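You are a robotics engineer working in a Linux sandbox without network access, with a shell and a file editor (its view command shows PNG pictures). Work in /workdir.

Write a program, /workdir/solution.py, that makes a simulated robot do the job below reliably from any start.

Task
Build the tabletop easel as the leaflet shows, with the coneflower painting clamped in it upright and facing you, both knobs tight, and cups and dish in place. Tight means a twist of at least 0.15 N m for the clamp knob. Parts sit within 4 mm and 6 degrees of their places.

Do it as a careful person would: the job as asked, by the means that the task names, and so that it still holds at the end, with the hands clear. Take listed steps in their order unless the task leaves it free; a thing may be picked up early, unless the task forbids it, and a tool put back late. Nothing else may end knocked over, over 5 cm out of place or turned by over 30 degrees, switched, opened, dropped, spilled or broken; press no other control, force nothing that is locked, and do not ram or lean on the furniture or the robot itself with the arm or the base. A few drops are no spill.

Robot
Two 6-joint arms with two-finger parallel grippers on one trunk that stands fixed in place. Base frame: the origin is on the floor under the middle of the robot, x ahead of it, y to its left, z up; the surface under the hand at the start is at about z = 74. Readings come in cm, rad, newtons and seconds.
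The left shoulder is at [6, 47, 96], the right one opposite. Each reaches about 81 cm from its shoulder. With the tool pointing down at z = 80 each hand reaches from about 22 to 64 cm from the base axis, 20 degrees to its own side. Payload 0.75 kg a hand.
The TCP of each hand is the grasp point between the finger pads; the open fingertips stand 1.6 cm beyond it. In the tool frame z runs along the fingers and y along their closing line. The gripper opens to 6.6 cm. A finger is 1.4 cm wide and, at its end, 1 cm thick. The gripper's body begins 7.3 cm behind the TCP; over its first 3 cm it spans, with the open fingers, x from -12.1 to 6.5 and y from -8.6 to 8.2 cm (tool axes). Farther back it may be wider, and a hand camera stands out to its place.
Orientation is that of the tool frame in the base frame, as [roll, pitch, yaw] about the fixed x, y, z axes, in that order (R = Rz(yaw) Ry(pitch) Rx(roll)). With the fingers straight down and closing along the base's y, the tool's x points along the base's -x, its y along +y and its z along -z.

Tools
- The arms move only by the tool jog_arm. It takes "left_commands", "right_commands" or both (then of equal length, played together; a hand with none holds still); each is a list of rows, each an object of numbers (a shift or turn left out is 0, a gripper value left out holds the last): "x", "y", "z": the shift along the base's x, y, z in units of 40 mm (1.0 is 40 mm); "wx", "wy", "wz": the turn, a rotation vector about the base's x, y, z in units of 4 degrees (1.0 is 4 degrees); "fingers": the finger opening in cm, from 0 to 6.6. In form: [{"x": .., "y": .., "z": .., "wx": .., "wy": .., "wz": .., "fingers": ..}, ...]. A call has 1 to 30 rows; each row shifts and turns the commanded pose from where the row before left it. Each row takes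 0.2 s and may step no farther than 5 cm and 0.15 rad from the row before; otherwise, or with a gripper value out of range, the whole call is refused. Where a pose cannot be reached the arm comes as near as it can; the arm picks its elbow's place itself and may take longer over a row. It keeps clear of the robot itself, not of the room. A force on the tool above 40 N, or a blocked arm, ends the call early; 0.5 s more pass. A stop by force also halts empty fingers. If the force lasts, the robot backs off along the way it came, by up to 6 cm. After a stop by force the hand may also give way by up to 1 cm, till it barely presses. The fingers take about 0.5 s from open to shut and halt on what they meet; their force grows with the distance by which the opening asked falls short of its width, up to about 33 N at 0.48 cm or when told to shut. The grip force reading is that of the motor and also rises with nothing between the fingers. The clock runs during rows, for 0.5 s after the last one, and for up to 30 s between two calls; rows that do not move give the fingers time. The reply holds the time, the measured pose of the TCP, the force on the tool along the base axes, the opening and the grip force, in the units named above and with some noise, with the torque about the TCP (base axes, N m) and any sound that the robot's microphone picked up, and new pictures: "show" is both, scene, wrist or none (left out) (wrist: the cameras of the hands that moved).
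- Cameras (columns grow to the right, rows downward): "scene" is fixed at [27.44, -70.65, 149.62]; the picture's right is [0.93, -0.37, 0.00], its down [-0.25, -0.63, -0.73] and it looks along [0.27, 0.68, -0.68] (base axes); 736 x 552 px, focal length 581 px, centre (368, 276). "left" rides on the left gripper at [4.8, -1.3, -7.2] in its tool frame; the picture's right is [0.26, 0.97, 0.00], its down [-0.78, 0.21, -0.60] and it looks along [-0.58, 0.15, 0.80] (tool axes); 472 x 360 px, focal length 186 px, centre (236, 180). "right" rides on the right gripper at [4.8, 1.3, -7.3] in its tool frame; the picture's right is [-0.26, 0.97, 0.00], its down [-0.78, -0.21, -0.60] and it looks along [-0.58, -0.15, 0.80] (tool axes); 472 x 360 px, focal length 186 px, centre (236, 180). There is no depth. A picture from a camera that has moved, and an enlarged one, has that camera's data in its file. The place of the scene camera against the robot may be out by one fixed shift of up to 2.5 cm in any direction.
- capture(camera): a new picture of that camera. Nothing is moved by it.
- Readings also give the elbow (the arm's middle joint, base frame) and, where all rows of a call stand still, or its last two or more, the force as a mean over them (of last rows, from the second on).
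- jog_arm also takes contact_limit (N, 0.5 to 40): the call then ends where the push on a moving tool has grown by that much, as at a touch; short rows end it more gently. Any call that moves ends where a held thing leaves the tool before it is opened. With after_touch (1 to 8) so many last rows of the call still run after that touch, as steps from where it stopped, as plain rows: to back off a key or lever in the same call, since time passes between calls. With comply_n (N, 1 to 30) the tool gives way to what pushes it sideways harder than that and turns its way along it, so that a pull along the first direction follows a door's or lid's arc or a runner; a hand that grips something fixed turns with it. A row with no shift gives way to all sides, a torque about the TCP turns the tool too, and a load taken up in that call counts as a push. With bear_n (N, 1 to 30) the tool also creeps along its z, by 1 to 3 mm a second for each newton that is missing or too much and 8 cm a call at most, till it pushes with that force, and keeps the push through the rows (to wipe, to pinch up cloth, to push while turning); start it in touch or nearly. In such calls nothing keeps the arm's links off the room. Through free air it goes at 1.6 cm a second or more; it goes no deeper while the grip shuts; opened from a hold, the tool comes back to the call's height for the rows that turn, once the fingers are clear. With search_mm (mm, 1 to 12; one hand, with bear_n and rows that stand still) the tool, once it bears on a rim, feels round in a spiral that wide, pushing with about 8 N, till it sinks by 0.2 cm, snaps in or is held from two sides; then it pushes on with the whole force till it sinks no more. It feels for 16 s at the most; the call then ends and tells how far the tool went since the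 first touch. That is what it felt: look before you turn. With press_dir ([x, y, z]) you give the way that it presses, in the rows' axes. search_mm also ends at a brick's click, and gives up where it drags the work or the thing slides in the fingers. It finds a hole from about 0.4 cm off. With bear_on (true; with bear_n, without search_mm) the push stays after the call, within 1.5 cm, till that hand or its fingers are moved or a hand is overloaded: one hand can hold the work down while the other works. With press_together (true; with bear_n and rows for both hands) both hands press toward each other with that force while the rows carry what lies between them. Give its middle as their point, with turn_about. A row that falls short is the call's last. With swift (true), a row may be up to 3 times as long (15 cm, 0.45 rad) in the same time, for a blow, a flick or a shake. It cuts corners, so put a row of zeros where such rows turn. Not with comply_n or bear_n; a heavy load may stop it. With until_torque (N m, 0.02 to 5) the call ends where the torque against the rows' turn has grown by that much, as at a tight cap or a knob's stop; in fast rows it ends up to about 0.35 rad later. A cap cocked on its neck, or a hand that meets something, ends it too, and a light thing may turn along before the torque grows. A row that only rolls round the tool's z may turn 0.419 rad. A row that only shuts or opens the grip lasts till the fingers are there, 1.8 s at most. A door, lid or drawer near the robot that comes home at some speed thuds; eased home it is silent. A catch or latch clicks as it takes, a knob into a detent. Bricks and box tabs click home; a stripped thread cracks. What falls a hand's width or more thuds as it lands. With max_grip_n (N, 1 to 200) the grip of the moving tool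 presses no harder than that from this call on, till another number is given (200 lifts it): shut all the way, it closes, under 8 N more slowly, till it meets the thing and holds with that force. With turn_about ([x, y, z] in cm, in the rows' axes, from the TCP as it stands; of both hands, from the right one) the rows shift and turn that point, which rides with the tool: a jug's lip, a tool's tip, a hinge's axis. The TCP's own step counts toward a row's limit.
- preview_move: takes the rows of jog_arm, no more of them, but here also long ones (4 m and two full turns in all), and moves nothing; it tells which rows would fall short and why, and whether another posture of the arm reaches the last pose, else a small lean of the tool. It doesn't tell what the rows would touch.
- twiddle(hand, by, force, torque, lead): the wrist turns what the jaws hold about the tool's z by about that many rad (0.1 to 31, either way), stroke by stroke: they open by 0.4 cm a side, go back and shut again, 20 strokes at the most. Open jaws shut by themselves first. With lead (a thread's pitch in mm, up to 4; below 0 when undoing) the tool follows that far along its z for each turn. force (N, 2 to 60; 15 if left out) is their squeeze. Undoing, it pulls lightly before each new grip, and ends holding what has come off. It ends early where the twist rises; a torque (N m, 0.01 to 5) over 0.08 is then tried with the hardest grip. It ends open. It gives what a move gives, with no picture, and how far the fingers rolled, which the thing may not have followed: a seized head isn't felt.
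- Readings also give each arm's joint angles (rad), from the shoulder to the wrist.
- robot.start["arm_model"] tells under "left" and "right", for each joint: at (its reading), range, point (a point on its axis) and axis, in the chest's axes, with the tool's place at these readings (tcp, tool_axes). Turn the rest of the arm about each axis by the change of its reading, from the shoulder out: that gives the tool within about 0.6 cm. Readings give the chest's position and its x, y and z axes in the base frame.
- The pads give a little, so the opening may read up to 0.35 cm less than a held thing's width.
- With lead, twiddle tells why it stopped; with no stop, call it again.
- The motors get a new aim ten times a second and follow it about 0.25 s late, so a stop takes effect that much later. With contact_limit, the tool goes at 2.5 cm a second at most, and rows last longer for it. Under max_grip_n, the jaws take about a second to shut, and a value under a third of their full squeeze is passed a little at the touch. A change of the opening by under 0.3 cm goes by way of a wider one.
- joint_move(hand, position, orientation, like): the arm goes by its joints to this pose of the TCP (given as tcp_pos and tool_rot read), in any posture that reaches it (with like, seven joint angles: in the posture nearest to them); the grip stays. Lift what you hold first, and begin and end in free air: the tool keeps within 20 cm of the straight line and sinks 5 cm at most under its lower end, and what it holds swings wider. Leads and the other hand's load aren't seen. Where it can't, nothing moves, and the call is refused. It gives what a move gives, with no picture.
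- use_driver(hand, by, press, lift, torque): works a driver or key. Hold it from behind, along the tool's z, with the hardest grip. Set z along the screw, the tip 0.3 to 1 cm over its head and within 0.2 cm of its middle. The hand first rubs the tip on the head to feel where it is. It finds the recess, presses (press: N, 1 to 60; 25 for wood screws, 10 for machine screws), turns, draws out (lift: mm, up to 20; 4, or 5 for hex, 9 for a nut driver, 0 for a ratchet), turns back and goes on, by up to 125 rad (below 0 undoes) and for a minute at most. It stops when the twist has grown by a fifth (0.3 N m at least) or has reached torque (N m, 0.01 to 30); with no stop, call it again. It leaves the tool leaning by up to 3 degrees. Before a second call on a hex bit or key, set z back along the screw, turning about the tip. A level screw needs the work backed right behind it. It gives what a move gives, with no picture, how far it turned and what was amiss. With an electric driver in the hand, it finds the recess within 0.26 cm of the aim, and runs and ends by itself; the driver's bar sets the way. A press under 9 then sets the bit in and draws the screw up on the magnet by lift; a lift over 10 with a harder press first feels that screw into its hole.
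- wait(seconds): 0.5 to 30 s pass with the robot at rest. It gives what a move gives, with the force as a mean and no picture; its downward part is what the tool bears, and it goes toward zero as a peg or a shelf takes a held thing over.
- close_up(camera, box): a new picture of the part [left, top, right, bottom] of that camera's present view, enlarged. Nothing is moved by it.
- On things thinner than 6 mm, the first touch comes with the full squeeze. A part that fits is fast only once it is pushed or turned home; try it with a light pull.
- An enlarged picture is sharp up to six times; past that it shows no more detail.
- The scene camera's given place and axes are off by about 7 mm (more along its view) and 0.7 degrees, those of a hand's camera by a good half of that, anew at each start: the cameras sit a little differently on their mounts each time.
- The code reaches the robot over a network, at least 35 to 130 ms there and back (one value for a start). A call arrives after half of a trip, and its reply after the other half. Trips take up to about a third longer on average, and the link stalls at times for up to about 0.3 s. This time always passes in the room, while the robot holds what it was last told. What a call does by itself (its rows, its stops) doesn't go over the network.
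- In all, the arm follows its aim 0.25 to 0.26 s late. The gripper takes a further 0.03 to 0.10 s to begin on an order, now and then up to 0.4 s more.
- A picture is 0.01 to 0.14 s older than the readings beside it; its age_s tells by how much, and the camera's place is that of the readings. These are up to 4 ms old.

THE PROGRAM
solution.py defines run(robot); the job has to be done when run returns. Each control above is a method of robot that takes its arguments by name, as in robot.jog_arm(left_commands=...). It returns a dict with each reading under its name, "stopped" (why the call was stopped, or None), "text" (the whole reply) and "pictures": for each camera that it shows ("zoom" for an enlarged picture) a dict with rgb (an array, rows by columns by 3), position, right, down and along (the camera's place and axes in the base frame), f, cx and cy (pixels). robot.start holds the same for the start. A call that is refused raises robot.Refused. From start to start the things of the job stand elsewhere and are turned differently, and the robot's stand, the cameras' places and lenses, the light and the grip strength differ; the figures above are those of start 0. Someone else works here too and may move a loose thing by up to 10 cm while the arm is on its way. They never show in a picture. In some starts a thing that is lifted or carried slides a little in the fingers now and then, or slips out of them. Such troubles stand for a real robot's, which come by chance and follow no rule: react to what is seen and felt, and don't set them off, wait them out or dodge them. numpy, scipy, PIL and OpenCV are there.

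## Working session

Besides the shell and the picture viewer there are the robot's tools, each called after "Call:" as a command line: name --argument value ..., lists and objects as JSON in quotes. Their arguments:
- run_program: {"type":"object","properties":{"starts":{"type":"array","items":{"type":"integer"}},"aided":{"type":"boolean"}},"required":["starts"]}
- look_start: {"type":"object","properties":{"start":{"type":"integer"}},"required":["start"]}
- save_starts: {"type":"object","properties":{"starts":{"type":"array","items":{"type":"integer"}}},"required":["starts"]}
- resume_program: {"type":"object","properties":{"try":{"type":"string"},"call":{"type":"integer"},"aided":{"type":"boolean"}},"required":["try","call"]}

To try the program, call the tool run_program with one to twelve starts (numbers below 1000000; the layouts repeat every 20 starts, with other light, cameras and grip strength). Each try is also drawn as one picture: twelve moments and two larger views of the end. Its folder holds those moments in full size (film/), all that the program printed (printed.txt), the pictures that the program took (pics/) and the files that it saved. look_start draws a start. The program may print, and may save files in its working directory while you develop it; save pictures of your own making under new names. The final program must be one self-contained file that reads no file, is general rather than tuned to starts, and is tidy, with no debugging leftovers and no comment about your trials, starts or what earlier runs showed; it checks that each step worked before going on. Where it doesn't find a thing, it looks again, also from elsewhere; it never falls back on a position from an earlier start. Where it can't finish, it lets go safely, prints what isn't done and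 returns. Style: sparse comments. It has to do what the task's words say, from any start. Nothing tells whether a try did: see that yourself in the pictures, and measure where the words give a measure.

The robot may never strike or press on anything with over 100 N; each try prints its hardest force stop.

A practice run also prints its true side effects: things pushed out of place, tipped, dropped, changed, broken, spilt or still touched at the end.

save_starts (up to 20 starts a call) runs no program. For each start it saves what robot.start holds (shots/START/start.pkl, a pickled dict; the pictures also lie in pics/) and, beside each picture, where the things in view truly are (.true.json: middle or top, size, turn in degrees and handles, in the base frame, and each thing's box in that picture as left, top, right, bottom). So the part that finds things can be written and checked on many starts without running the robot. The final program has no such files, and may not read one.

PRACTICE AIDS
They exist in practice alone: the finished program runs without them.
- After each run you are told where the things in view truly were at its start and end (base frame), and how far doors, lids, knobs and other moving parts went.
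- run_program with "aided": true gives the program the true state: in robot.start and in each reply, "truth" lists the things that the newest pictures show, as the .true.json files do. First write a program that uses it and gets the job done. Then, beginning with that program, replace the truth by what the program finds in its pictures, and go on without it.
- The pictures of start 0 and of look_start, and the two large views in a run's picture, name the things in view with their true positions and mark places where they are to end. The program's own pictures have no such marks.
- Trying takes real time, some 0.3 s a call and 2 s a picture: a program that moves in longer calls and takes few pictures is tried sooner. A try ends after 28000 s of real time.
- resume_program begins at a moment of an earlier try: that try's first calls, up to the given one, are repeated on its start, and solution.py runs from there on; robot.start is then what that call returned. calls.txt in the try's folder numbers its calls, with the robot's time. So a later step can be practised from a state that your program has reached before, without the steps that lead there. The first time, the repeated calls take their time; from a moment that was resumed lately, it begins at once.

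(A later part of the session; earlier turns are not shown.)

```bash
cd /workdir && cat src/c_vision.py && cat src/d_find.py && cat dev.py fake.py mont.py
```

```text
# ---------------------------------------------------------------- fitting shapes to pictures

SLACK = spread(0.015, 0.1)


def stated_pose(picture):
    u, _, vt = np.linalg.svd(np.array([picture['right'], picture['down'], picture['along']], float).T)
    return pose(picture['position'], u @ vt)


class View:
    """A picture, the body that its camera rides on and the bodies of the robot that may be in the way."""

    def __init__(self, picture, camera, screens=()):
        self.camera, self.source, self.screens, self.f = camera, camera, list(screens), picture['f']
        self.c = np.array([picture['cx'], picture['cy']]) - 0.5
        self.rgb = np.asarray(picture['rgb'], np.float32)
        self.size = np.array(self.rgb.shape[1::-1])
        self.tone = cv2.GaussianBlur(16 * np.sqrt(self.rgb + 4), (0, 0), 0.6)
        self.maps = {}

    def freeze(self):
        """Keeps the picture usable after the arms have moved."""
        self.camera = Body('camera', local=self.camera.T)
        self.screens = [Body(b.name, b.shape, b.T) for b in self.screens]
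        return self

    def pixels(self, local):
        return self.f * local[..., :2] / np.maximum(local[..., 2:], 0.1) + self.c

    def project(self, points):
        return self.pixels(apply(inv(self.camera.T), points))

    def within(self, uv, margin=2):
        return np.all((uv > margin) & (uv < self.size - 1 - margin), -1)

    def rays(self, uv):
        flat = (np.asarray(uv, float) - self.c) / self.f
        return np.concatenate([flat, np.ones_like(flat[..., :1])], -1) @ self.camera.T[:3, :3].T

    def on_level(self, uv, z):
        eye, rays = self.camera.T[:3, 3], self.rays(uv)
        return eye + rays * (z - eye[2]) / np.minimum(rays[..., 2:], -1e-3)

    def sample(self, image, uv):
        flat = np.asarray(uv, np.float32).reshape(-1, 2)
        padded = np.vstack([flat, np.zeros((1024 - len(flat) % 1024, 2), np.float32)]).reshape(-1, 1024, 2)
        values = cv2.remap(image, padded, None, cv2.INTER_LINEAR, borderMode=cv2.BORDER_REPLICATE)
        return values.reshape(-1, *image.shape[2:])[:len(flat)].reshape(*uv.shape[:-1], *image.shape[2:])

    def crossings(self, uv, normal, reach):
        """Offsets and strengths of the picture's edges along each normal."""
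        steps = np.arange(-reach - 2, reach + 3)
        lines = uv[:, None] + steps[:, None] * normal[:, None]
        side = (normal[:, ::-1] * (1, -1))[:, None]
        strips = self.sample(self.tone, np.array([lines + k * side for k in (-2, -1, 0, 1, 2)]))
        mean = strips.mean(0)
        slope = norm(mean[:, 2:] - mean[:, :-2], axis=-1) / 2
        askew = norm(strips[3, :, 1:-1] - strips[1, :, 1:-1], axis=-1) / 2
        a, b, c = slope[:, :-2], slope[:, 1:-1], slope[:, 2:]
        peak = (b > a) & (b >= c) & (askew[:, 1:-1] < 0.5 * b + 1.5) & self.within(lines[:, 2:-2], 1)
        strength = np.where(peak, b ** 2 / (b ** 2 + 5.0 ** 2) * (1 + 0.1 * np.log1p(b)) / 1.4, 0)
        where = steps[2:-2] + 0.5 * (a - c) / np.minimum(a - 2 * b + c, -1e-6) * peak
        best = np.argsort(-strength, axis=1)[:, :3 + reach // 3]
        return np.take_along_axis(where, best, 1), np.take_along_axis(strength, best, 1)

    def edge_maps(self, level):
        """For each of eight directions, the edges with that normal, in a picture shrunk 2 ** level times."""
        if level not in self.maps:
            if level:
                layers = [cv2.resize(m, None, fx=0.5, fy=0.5, interpolation=cv2.INTER_AREA) for m in self.edge_maps(level - 1)[0]]
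            else:
                dx, dy = (cv2.Sobel(self.tone, -1, *d) / 8 for d in ((1, 0), (0, 1)))
                xx, xy, yy = (cv2.GaussianBlur(cv2.transform(a * b, np.ones((1, 3))), (0, 0), 0.8)
                              for a, b in ((dx, dx), (dx, dy), (dy, dy)))
                power = np.hypot(xx - yy, 2 * xy) + np.float32(1e-6)
                cos, sin, strength = (xx - yy) / power, 2 * xy / power, power / (power + 16)
                layers = [0.5 + float(np.cos(a) / 2) * cos + float(np.sin(a) / 2) * sin for a in np.arange(8) * np.pi / 4]
                layers = [(255 * strength * (m * m * m) ** 2).astype(np.uint8) for m in layers]
            cross = cv2.getStructuringElement(cv2.MORPH_CROSS, (3, 3))
            layers = np.array([cv2.dilate(m, cross) for m in layers])
            soft = np.array([cv2.GaussianBlur(m, (0, 0), 0.8) for m in layers], np.int16)
            self.maps[level] = layers, soft - (soft.sum(0) // 13).astype(np.int16)
        return self.maps[level]

    def edge_score(self, uv, normal, level):
        maps = self.edge_maps(level)[1]
        bins = np.rint(np.arctan2(normal[..., 1], normal[..., 0]) * 8 / np.pi).astype(int) % 8
        at = ((uv + 0.5) / 2 ** level).astype(int)
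        u, v = np.clip(at[..., 0], 0, maps.shape[2] - 1), np.clip(at[..., 1], 0, maps.shape[1] - 1)
        return maps[bins, v, u] * ((u == at[..., 0]) & (v == at[..., 1])) / 255


class Outline:
    """The edge points of a body that a view shows."""

    def __init__(self, view, body, blockers, gap=5, most=260):
        self.view, self.body = view, body
        shape, T = body.shape, inv(view.camera.T) @ body.T
        sight = shape.P - inv(T)[:3, 3]
        local = apply(T, shape.P)
        rim = np.sum(sight * shape.n1, 1) * np.sum(sight * shape.n2, 1) < 0
        self.index = np.flatnonzero((local[:, 2] > 1) & view.within(view.pixels(local)) & (rim | ~shape.soft))
        if len(self.index):
            self.update()
            gap = max(gap, 0.012 * view.f * shape.radius / np.median(self.depth))
            cells = np.c_[self.uv // gap, np.arctan2(*self.normal.T) % np.pi // 0.8, self.depth // 1.5].astype(int)
            index = self.index[np.unique(cells @ (1, 1000, 10 ** 6, 10 ** 7), return_index=True)[1]]
            others = [b for b in blockers if b is not body]
            index = index[~hidden(view.camera.T[:3, 3], apply(body.T, shape.P[index]), view.screens + [body] + others)]
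            self.index = RANDOM.permutation(index)[:most]
        self.update()

    def update(self):
        """Pixels, normals, and how the pixels move with a twist about the body's centre."""
        shape, view = self.body.shape, self.view
        T, P = inv(view.camera.T) @ self.body.T, shape.P[self.index]
        local = apply(T, P)
        self.uv, self.depth = view.pixels(local), local[:, 2]
        by_point = (T[:2, :3] - (local[:, :2] / local[:, 2:])[:, :, None] * T[2, :3]) * (view.f / self.depth)[:, None, None]
        self.normal = unit(np.einsum('nij,nj->ni', by_point, shape.along[self.index])[:, ::-1] * (1, -1))
        self.rates = np.concatenate([by_point, np.cross((P - shape.centre)[:, None], by_point)], 2)

    def links(self, belief):
        return belief.rates(self.body, self.view.camera, self.body.T @ pose(self.body.shape.centre))


def fit(belief, views, bodies, blockers, least=0.45):
    """Moves all that is uncertain until the bodies' edges lie on those in the pictures, or else leaves it be.
    Returns the share of edge points that match, and their number."""
    def outlines():
        found = [Outline(v, b, blockers) for v in views for b in bodies]
        return [o for o in found if len(o.index) > 3]

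    saved, sets, results = belief.save(), outlines(), []
    if not sets:
        return 0.0, 0
    leap, leaps, wander = coarse_step(belief, sets)
    for drift in (leap, 0 * leap) if leaps > 1.5 else (leap,):
        belief.move(drift)
        fitted = sets
        for reach in (7, 4, 2) if wander > 1.5 else (4, 2):
            fitted = (outlines() or fitted) if wander > 4 and reach != 4 and drift.any() else fitted
            step, share, P = fine_step(belief, fitted, drift, reach)
            belief.move(step)
            drift = drift + step
        belief.P = (P + P.T) / 2
        odds = drift @ np.linalg.solve(saved[0] + 1e-10 * np.eye(len(P)), drift)
        results.append((share - 0.003 * odds, share, sum(len(o.index) for o in fitted), belief.save()))
        belief.restore(saved)
    _, share, count, best = max(results, key=first)
    if share >= least:
        belief.restore(best)
    return share, count


def fine_step(belief, sets, drift, reach):
    """The step that best lays the edge points on the edges within reach pixels; the share that match; the covariance."""
    for o in sets:
        o.update()
    P, B = belief.P, np.array([o.links(belief) for o in sets])
    owner = np.concatenate([np.full(len(o.index), k) for k, o in enumerate(sets)])
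    starts = np.flatnonzero(np.diff(owner, prepend=-1))
    J = np.vstack([np.einsum('ni,nij->nj', o.normal, o.rates) for o in sets])
    where, strength = map(np.vstack, zip(*(o.view.crossings(o.uv, o.normal, reach) for o in sets)))
    noise = np.concatenate([1 + (o.body.shape.blur * o.view.f / o.depth) ** 2 for o in sets])
    used = np.flatnonzero(np.abs(B).max((0, 1)) > 0)
    B, twist = B[:, :, used], np.zeros((len(sets), 6))
    for width in np.geomspace(reach / 2, max(reach / 4, 0.6), 6):
        error = where - np.sum(J * twist[owner], 1, keepdims=True)
        pull = strength * np.exp(-0.5 * (error / width) ** 2)
        aim = (pull * where).sum(1) / (pull.sum(1) + 1e-9)
        weighted = J * (pull.sum(1) / (pull.sum(1) + 0.15) / (noise + width ** 2) / 2)[:, None]
        own = np.add.reduceat(weighted[:, :, None] * J[:, None], starts)
        ease = inv(np.eye(6) + own @ SLACK)
        own, pulls = ease @ own, ease @ np.add.reduceat(weighted * aim[:, None], starts)[..., None]
        info = (B.swapaxes(1, 2) @ own @ B).sum(0)
        gain = P[:, used] @ inv(np.eye(len(used)) + info @ P[np.ix_(used, used)])
        step = gain @ ((B.swapaxes(1, 2) @ pulls).sum(0)[:, 0] + info @ drift[used]) - drift
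        twist = B @ step[used]
        twist = twist + (pulls - own @ twist[..., None])[..., 0] @ SLACK
    share = np.mean((np.minimum(strength * 2, 1) * np.exp(-0.5 * error ** 2 / noise[:, None])).max(1))
    return step, share, P - gain @ info @ P[used]


def matches(views, body, blockers):
    """For each edge point of the body that the views show, how well the picture bears it out."""
    found = [np.zeros(0)]
    for o in (Outline(view, body, blockers, 2.5, 900) for view in views):
        if len(o.index):
            where, strength = o.view.crossings(o.uv, o.normal, 2)
            noise = 0.6 + (body.shape.blur * o.view.f / o.depth[:, None]) ** 2
            found.append((np.minimum(strength * 1.6, 1) * np.exp(-0.5 * where ** 2 / noise)).max(1))
    return np.concatenate(found)


def coarse_step(belief, sets):
    """A random search for the likely step that best lays the edges on the pictures' own.
    Also returns by how many pixels it moves them, and by how many they might have been off."""
    root = np.linalg.cholesky(belief.P + 1e-10 * np.eye(len(belief.P)))
    thin = max(sum(len(o.index) for o in sets) // 300, 1)
    rates = [o.rates[::thin] @ (o.links(belief) @ root) for o in sets]
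    flat = np.concatenate(rates).reshape(-1, len(root))
    _, spans, ways = np.linalg.svd(flat.T @ flat / len(flat), hermitian=True)
    wander, ways = np.sqrt(spans.sum()), ways[spans > 0.4]
    rates, best = [(r @ ways.T).astype(np.float32) for r in rates], np.zeros((1, len(ways)))
    for scale in (1.3, 0.8, 0.45, 0.25, 0.12, 0.06):
        if wander * scale < 2 or not len(ways):
            break
        level = int(np.clip(np.log2(wander * scale / 3), 0, 3))
        tries = np.vstack([best, best[RANDOM.integers(len(best), size=500)] + scale * RANDOM.normal(size=(500, len(ways)))])
        score = sum(o.view.edge_score(o.uv[::thin] + np.tensordot(tries, r, (1, 2)), o.normal[::thin], level).sum(1)
                    for o, r in zip(sets, rates)) * 2 / len(flat)
        best = tries[np.argsort(0.002 * np.sum(tries ** 2, 1) - score)[:10]]
    return root @ ways.T @ best[0], np.sqrt(2 * np.mean((flat @ ways.T @ best[0]) ** 2)), wander


# ---------------------------------------------------------------- finding the parts

# Logarithms of red to green, blue to green and brightness against the board's, then their spreads.
OAK = (0.13, -0.16, -0.1), (0.05, 0.08, 0.4)
WHITE = (-0.06, 0.15, 0.15), (0.05, 0.07, 0.3)
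TINTS = {'base': OAK, 'ledge': OAK, 'rail': OAK, 'dish': WHITE, 'painting': WHITE,
         'upright': ((0.21, -0.06, -0.7), (0.08, 0.1, 0.35)), 'clamp': ((0.62, 0.09, -0.35), (0.2, 0.15, 0.5)),
         'peg': ((0.17, -0.85, -0.3), (0.14, 0.35, 0.6)), 'cup': ((-0.06, 0.13, -0.55), (0.05, 0.1, 0.5)),
         'knob': ((-0.09, 0.18, -1.25), (0.08, 0.12, 0.4)), 'petal': ((0.06, -2.4, 0.1), (0.12, 1.0, 0.5)),
         'leaf': ((-0.7, -0.75, -0.65), (0.35, 0.5, 0.5))}
PICTURE = {'petal': box((-0.2,), (-1, 0.5, 2, 3.5), (5.5, 6.5)), 'leaf': box((-0.2,), (-3.4, -4.6), (2.9,)),
           'painting': box((-0.2,), (-7, -4, 3, 7), (0.7,))}
UPS = {'base': [Z], 'upright': [-X, -X, Y], 'painting': [-X], 'ledge': [Z, Z, Z, -Z, X, -X],
       'clamp': [Z, Z, Z, -Z, X, -X], 'rail': [Z, Z, X], 'dish': [Z, Z, Z, -Z], 'cup': [Z, Z, Z, X, -Z],
       'knob': [Z, -Z, X], 'peg': [Z, Z, -Z, X, X]}
FLIPS = {name: [turn(axis, 180, SHAPES[name].centre) for axis in axes]
         for name, axes in (('clamp', (X, Y, Z)), ('ledge', (Z,)), ('knob', (X,)), ('cup', (X,)), ('dish', (X,)))}
FLIPS['upright'] = [turn(Y, 180, Z * SHAFT / 2) @ turn(Z, 180), turn(Z, 90)]
KIT = ['base', 'upright', 'upright', 'painting', 'clamp', 'ledge', 'rail', 'dish', 'cup', 'cup', 'knob', 'knob', 'peg', 'peg']
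ROUND = ('cup', 'knob', 'peg')
AROUND = np.float32(turn(Z, np.arange(0, 360, 60))[:, :3, 0])
SIGHTS = unit(RANDOM.normal(size=(150, 3)))


def tints(view):
    r, g, b = np.log(cv2.GaussianBlur(view.rgb, (0, 0), 0.7) + 6).transpose(2, 0, 1)
    return np.dstack([r - g, b - g, (r + g) / 2])


def silhouette(view, bodies):
    mask = np.zeros(view.size[::-1], np.uint8)
    for body in bodies:
        for solid in body.shape.solids:
            local = apply(inv(view.camera.T) @ body.T, solid.corners)
            if local[:, 2].max() > 1:
                uv = view.pixels(np.maximum(local, (-np.inf, -np.inf, 1))).round().astype(np.int32)
                cv2.fillConvexPoly(mask, cv2.convexHull(uv), 1)
    return mask


class Pattern:
    """A few of a shape's edge points with the directions from which each shows, and points of known colour."""

    def __init__(self, name):
        self.name, self.shape = name, SHAPES[name]
        shape = self.shape
        index = np.r_[RANDOM.permutation(np.flatnonzero(~shape.soft))[:110], RANDOM.permutation(np.flatnonzero(shape.soft))[:90]]
        self.P, self.along, self.n1, self.n2, self.soft = (a[index] for a in (shape.P, shape.along, shape.n1, shape.n2, shape.soft))
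        self.shows = np.array([~shape.hides(shape.centre + 90 * way, self.P) for way in SIGHTS])
        inner = RANDOM.uniform(shape.corners.min(0), shape.corners.max(0), (900, 3))
        inner = inner[shape.inside(inner)]
        self.patches = PICTURE if name == 'painting' else {name: inner[:50]}
        self.weight = inner.mean(0) - shape.centre if name == 'peg' else np.zeros(3)
        feet = shape.P[~shape.soft]
        feet = feet[np.unique(feet // min(0.6, shape.radius / 4), axis=0, return_index=True)[1]]
        extra = {'base': feet[:0], 'painting': box((-0.2, 0.2), np.arange(-8, 8, 0.9), np.arange(0, 11, 0.9))}.get(name, feet)
        self.feet = np.vstack([shape.corners, extra]).astype(np.float32)

    def visible(self, eyes):
        a, b = (np.sum(self.P * n, 1) - eyes @ n.T for n in (self.n1, self.n2))
        return np.where(self.soft, a * b < 0, self.shows[np.argmax((eyes - self.shape.centre) @ SIGHTS.T, 1)])


PATTERNS = {name: Pattern(name) for name in UPS}


class Search:
    """Looks for parts that lie on the table or the board, in views whose cameras have been placed."""

    def __init__(self, views, board, leaflet, ground, known):
        self.views, self.board, self.leaflet, self.known = views, board.T, leaflet.T, list(known)
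        self.clear = [1 - cv2.dilate(silhouette(v, v.screens), np.ones((9, 9))) for v in views]
        self.tints, self.heights = [tints(v) for v in views], np.full((600, 400), TABLE_Z, np.float32)
        wood = [t[silhouette(v, [board]) * clear > silhouette(v, known)] for v, t, clear in zip(views, self.tints, self.clear)]
        for view, tint in zip(views, self.tints):
            same = np.vstack([w[::7] for v, w in zip(views, wood) if v.source == view.source])
            tint -= np.median(same, 0) if len(same) > 50 else (0.08, -0.2, 5.2)
        tops = [apply(body.T, solid.corners) for body in ground for solid in body.shape.solids]
        for top in sorted(tops, key=lambda corners: corners[:, 2].max()):
            cv2.fillConvexPoly(self.heights, cv2.convexHull(self.cells(top).astype(np.int32)), float(top[:, 2].max()))

    def cells(self, points):
        return np.clip((points[..., :2] - self.board[:2, 3]) * 4 + (200.5, 300.5), 0, (399, 599)).astype(int)

    def height(self, points):
        cells = self.cells(points)
        return self.heights[cells[..., 1], cells[..., 0]]

    def rest(self, pattern, places, R):
        """Poses with these turns and their centres over these places, lowered till they touch; and how far from
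        lying steady each is."""
        arms = (pattern.feet - np.float32(pattern.shape.centre)) @ np.float32(R).swapaxes(1, 2)
        gaps = arms[..., 2] - self.height(arms + np.float32(places[:, None]))
        lowest = gaps.min(1)
        arms -= np.float32(R @ pattern.weight)[:, None]
        wobble = np.max([(gaps + 9 * (arms @ way < -0.1)).min(1) for way in AROUND], 0) - lowest
        return pose(np.c_[places[:, :2], -lowest] - R @ pattern.shape.centre, R), wobble

    def score(self, pattern, T, likeness, blur):
        edges, colour, centres = np.zeros((2, len(T), 4)), np.zeros((2, len(T))), apply(T, pattern.shape.centre)
        for k, view in enumerate(self.views):
            scale = view.f / np.median(norm(centres - view.camera.T[:3, 3], axis=1))
            some = np.flatnonzero(view.within(view.project(centres), -0.5 * scale * pattern.shape.radius))
            if len(some):
                local = inv(view.camera.T) @ T[some]
                owner, point = np.nonzero(pattern.visible(inv(local)[:, :3, 3]))
                uv, ahead = (view.pixels(apply(local, P)[owner, point]) for P in (pattern.P, pattern.P + 0.2 * pattern.along))
                seen = view.sample(self.clear[k], uv) * view.within(uv)
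                normal = (ahead - uv)[:, ::-1] * (1, -1)
                match = view.edge_score(uv, normal, int(np.clip(np.log2(blur * scale / 1.5), 0, 3)))
                group = 4 * owner + np.rint(np.arctan2(*normal.T) * 4 / np.pi).astype(int) % 4
                edges[:, some] += [np.bincount(group, w, 4 * len(some)).reshape(-1, 4) for w in (match * seen, seen)]
                for tint, points in pattern.patches.items():
                    uv = view.pixels(apply(local, points))
                    seen = view.sample(self.clear[k], uv) * view.within(uv)
                    colour[:, some] += (view.sample(likeness[tint][k], uv) * seen).mean(1), seen.mean(1)
        weight = edges[1] ** 0.3
        outline = np.sum(weight * np.sqrt(np.maximum(edges[0], 0) / (edges[1] + 2)), 1) / (weight.sum(1) + 0.3)
        return outline ** 2 * colour[0] / (colour[1] + 0.2)

    def candidates(self, name, near=None, radius=0.0):
        """The likeliest poses of a part, with their scores."""
        pattern, shape = PATTERNS[name], SHAPES[name]
        taken = [cv2.dilate(silhouette(v, self.known), np.ones((3, 3))) for v in self.views]
        likeness = {key: [np.exp(-0.25 * cv2.transform(np.square((t - np.float32(TINTS[key][0])) / np.float32(TINTS[key][1])),
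                                                       np.ones((1, 3)))) * (1 - mask) for t, mask in zip(self.tints, taken)]
                    for key in pattern.patches}
        grid = apply(self.board, box(np.arange(-21, 30, 0.4), np.arange(-60, 62, 0.4), (0,)))
        grid = grid[(np.abs(apply(inv(self.leaflet), grid)[:, 1]) > 20) | (apply(inv(self.leaflet), grid)[:, 0] < 0)]
        grid = grid if near is None else grid[norm((grid - near)[:, :2], axis=1) < radius]
        grid[:, 2] = self.height(grid) + abs(shape.centre - shape.corners.min(0)) @ np.abs(UPS[name][0])
        weight = np.full(len(grid), 1e-9)
        for view, like, clear in zip(self.views, next(iter(likeness.values())), self.clear):
            uv = view.project(grid)
            busy = cv2.blur(view.edge_maps(2)[0].max(0), (5, 5)) / np.float32(255)
            weight = np.maximum(weight, view.sample(like * clear, uv) ** 2 * view.sample(busy, uv / 4) ** 2 * view.within(uv))
        count = 5000 if near is None else 2000
        places = grid[RANDOM.choice(len(grid), count, p=weight / weight.sum())]
        ups = np.array(UPS[name])[RANDOM.integers(len(UPS[name]), size=count)]
        yaws = RANDOM.uniform(-180, 180, count)
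        tilts = RANDOM.normal(size=(count, 3)) * (1, 1, 0) * RANDOM.choice((0, 0.9 * (name != 'base')), (count, 1)) / max(shape.radius, 2.5)
        R = rot(tilts) @ turn(Z, yaws)[:, :3, :3] @ swing(ups, Z)
        ups, fan = np.array(UPS[name]), np.arange(800) % 40
        for blur in np.geomspace(shape.radius / 4, 0.06, 7 + int(shape.radius / 4)):
            T, wobble = self.rest(pattern, places, R)
            usual = np.max(T[:, 2, :3] @ ups.T * (1 - 0.03 * np.arange(len(ups))), 1)
            scores = self.score(pattern, T, likeness, blur) * usual * (usual > 0.7) / (1 + (wobble / (0.25 + blur)) ** 2)
            best = distinct(name, T, scores, 20)
            parents = np.repeat(T[best], 40, 0)
            R, kicks = parents[:, :3, :3], RANDOM.normal(size=(800, 6)) * (fan[:, None] > 1) * 0.8 * blur
            level = swing(apply(pose(R=R), ups[np.argmax(R[:, 2] @ ups.T, 1)][:, None])[:, 0], Z) @ R
            kicks[:, 3:5] *= (name != 'base') * RANDOM.choice((0, 1, 2.5), (800, 1)) * (fan[:, None] % 3 != 1)
            R = rot(kicks[:, 3:] / shape.radius) @ np.where(fan[:, None, None] % 3 == 1, level, R)
            places = apply(parents, shape.centre) + kicks[:, :3]
        return T[best[:4]], scores[best[:4]]


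def distinct(name, T, scores, most):
    """The best scoring poses that are not like a better one."""
    centres, left, best = apply(T, SHAPES[name].centre), scores.copy(), []
    for _ in range(most):
        best.append(np.argmax(left))
        angle = between(T[:, :3, 2], T[best[-1], :3, 2]) if name in ROUND else apart(T, T[best[-1]])[1]
        left[(angle < 25) & (norm(centres - centres[best[-1]], axis=1) < 0.8 + 0.2 * SHAPES[name].radius)] = -1
    return best
import os
os.environ["OMP_NUM_THREADS"]=os.environ["OPENBLAS_NUM_THREADS"]="1"
import pickle,json,sys,os,glob,time
for f in sorted(glob.glob('/workdir/src/[a-x]_*.py')): exec(compile(open(f).read(),f,'exec'))
from mont import mont
np.set_printoptions(precision=3,suppress=True,linewidth=160)
def draw(view,bodies,blockers=(),scale=1,gap=3):
    im=cv2.resize(np.ascontiguousarray(view.rgb[...,::-1]).astype(np.uint8),None,fx=scale,fy=scale,interpolation=cv2.INTER_CUBIC)
    for k,b in enumerate(bodies):
        uv=Outline(view,b,blockers,gap,2000).uv
        col=[(0,255,0),(255,255,0),(255,0,255),(255,0,0),(0,255,255)][k%5]
        for p in (uv+.5)*scale-.5: im[int(round(p[1])),int(round(p[0]))]=col; im[min(int(round(p[1]))+1,im.shape[0]-1),int(round(p[0]))]=col
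    return im
from dev import *
class Fake:
    def __init__(s,n): s.start=pickle.load(open(f'/workdir/shots/{n}/start.pkl','rb'))
import sys,cv2,numpy as np
def mont(ims,cols,scale=1):
    h=max(i.shape[0] for i in ims);w=max(i.shape[1] for i in ims)
    rows=(len(ims)+cols-1)//cols
    M=np.zeros((rows*h,cols*w,3),np.uint8)
    for k,i in enumerate(ims):
        M[k//cols*h:k//cols*h+i.shape[0],k%cols*w:k%cols*w+i.shape[1]]=i
    if scale!=1: M=cv2.resize(M,None,fx=scale,fy=scale,interpolation=cv2.INTER_AREA if scale<1 else cv2.INTER_CUBIC)
    return M
if __name__=='__main__':
    out,cols,scale=sys.argv[1],int(sys.argv[2]),float(sys.argv[3])
    ims=[]
    for f in sys.argv[4:]:
        i=cv2.imread(f); cv2.putText(i,'/'.join(f.split('/')[-3:])[-34:],(3,14),0,.45,(0,255,255),1); ims.append(i)
    cv2.imwrite(out,mont(ims,cols,scale))
```

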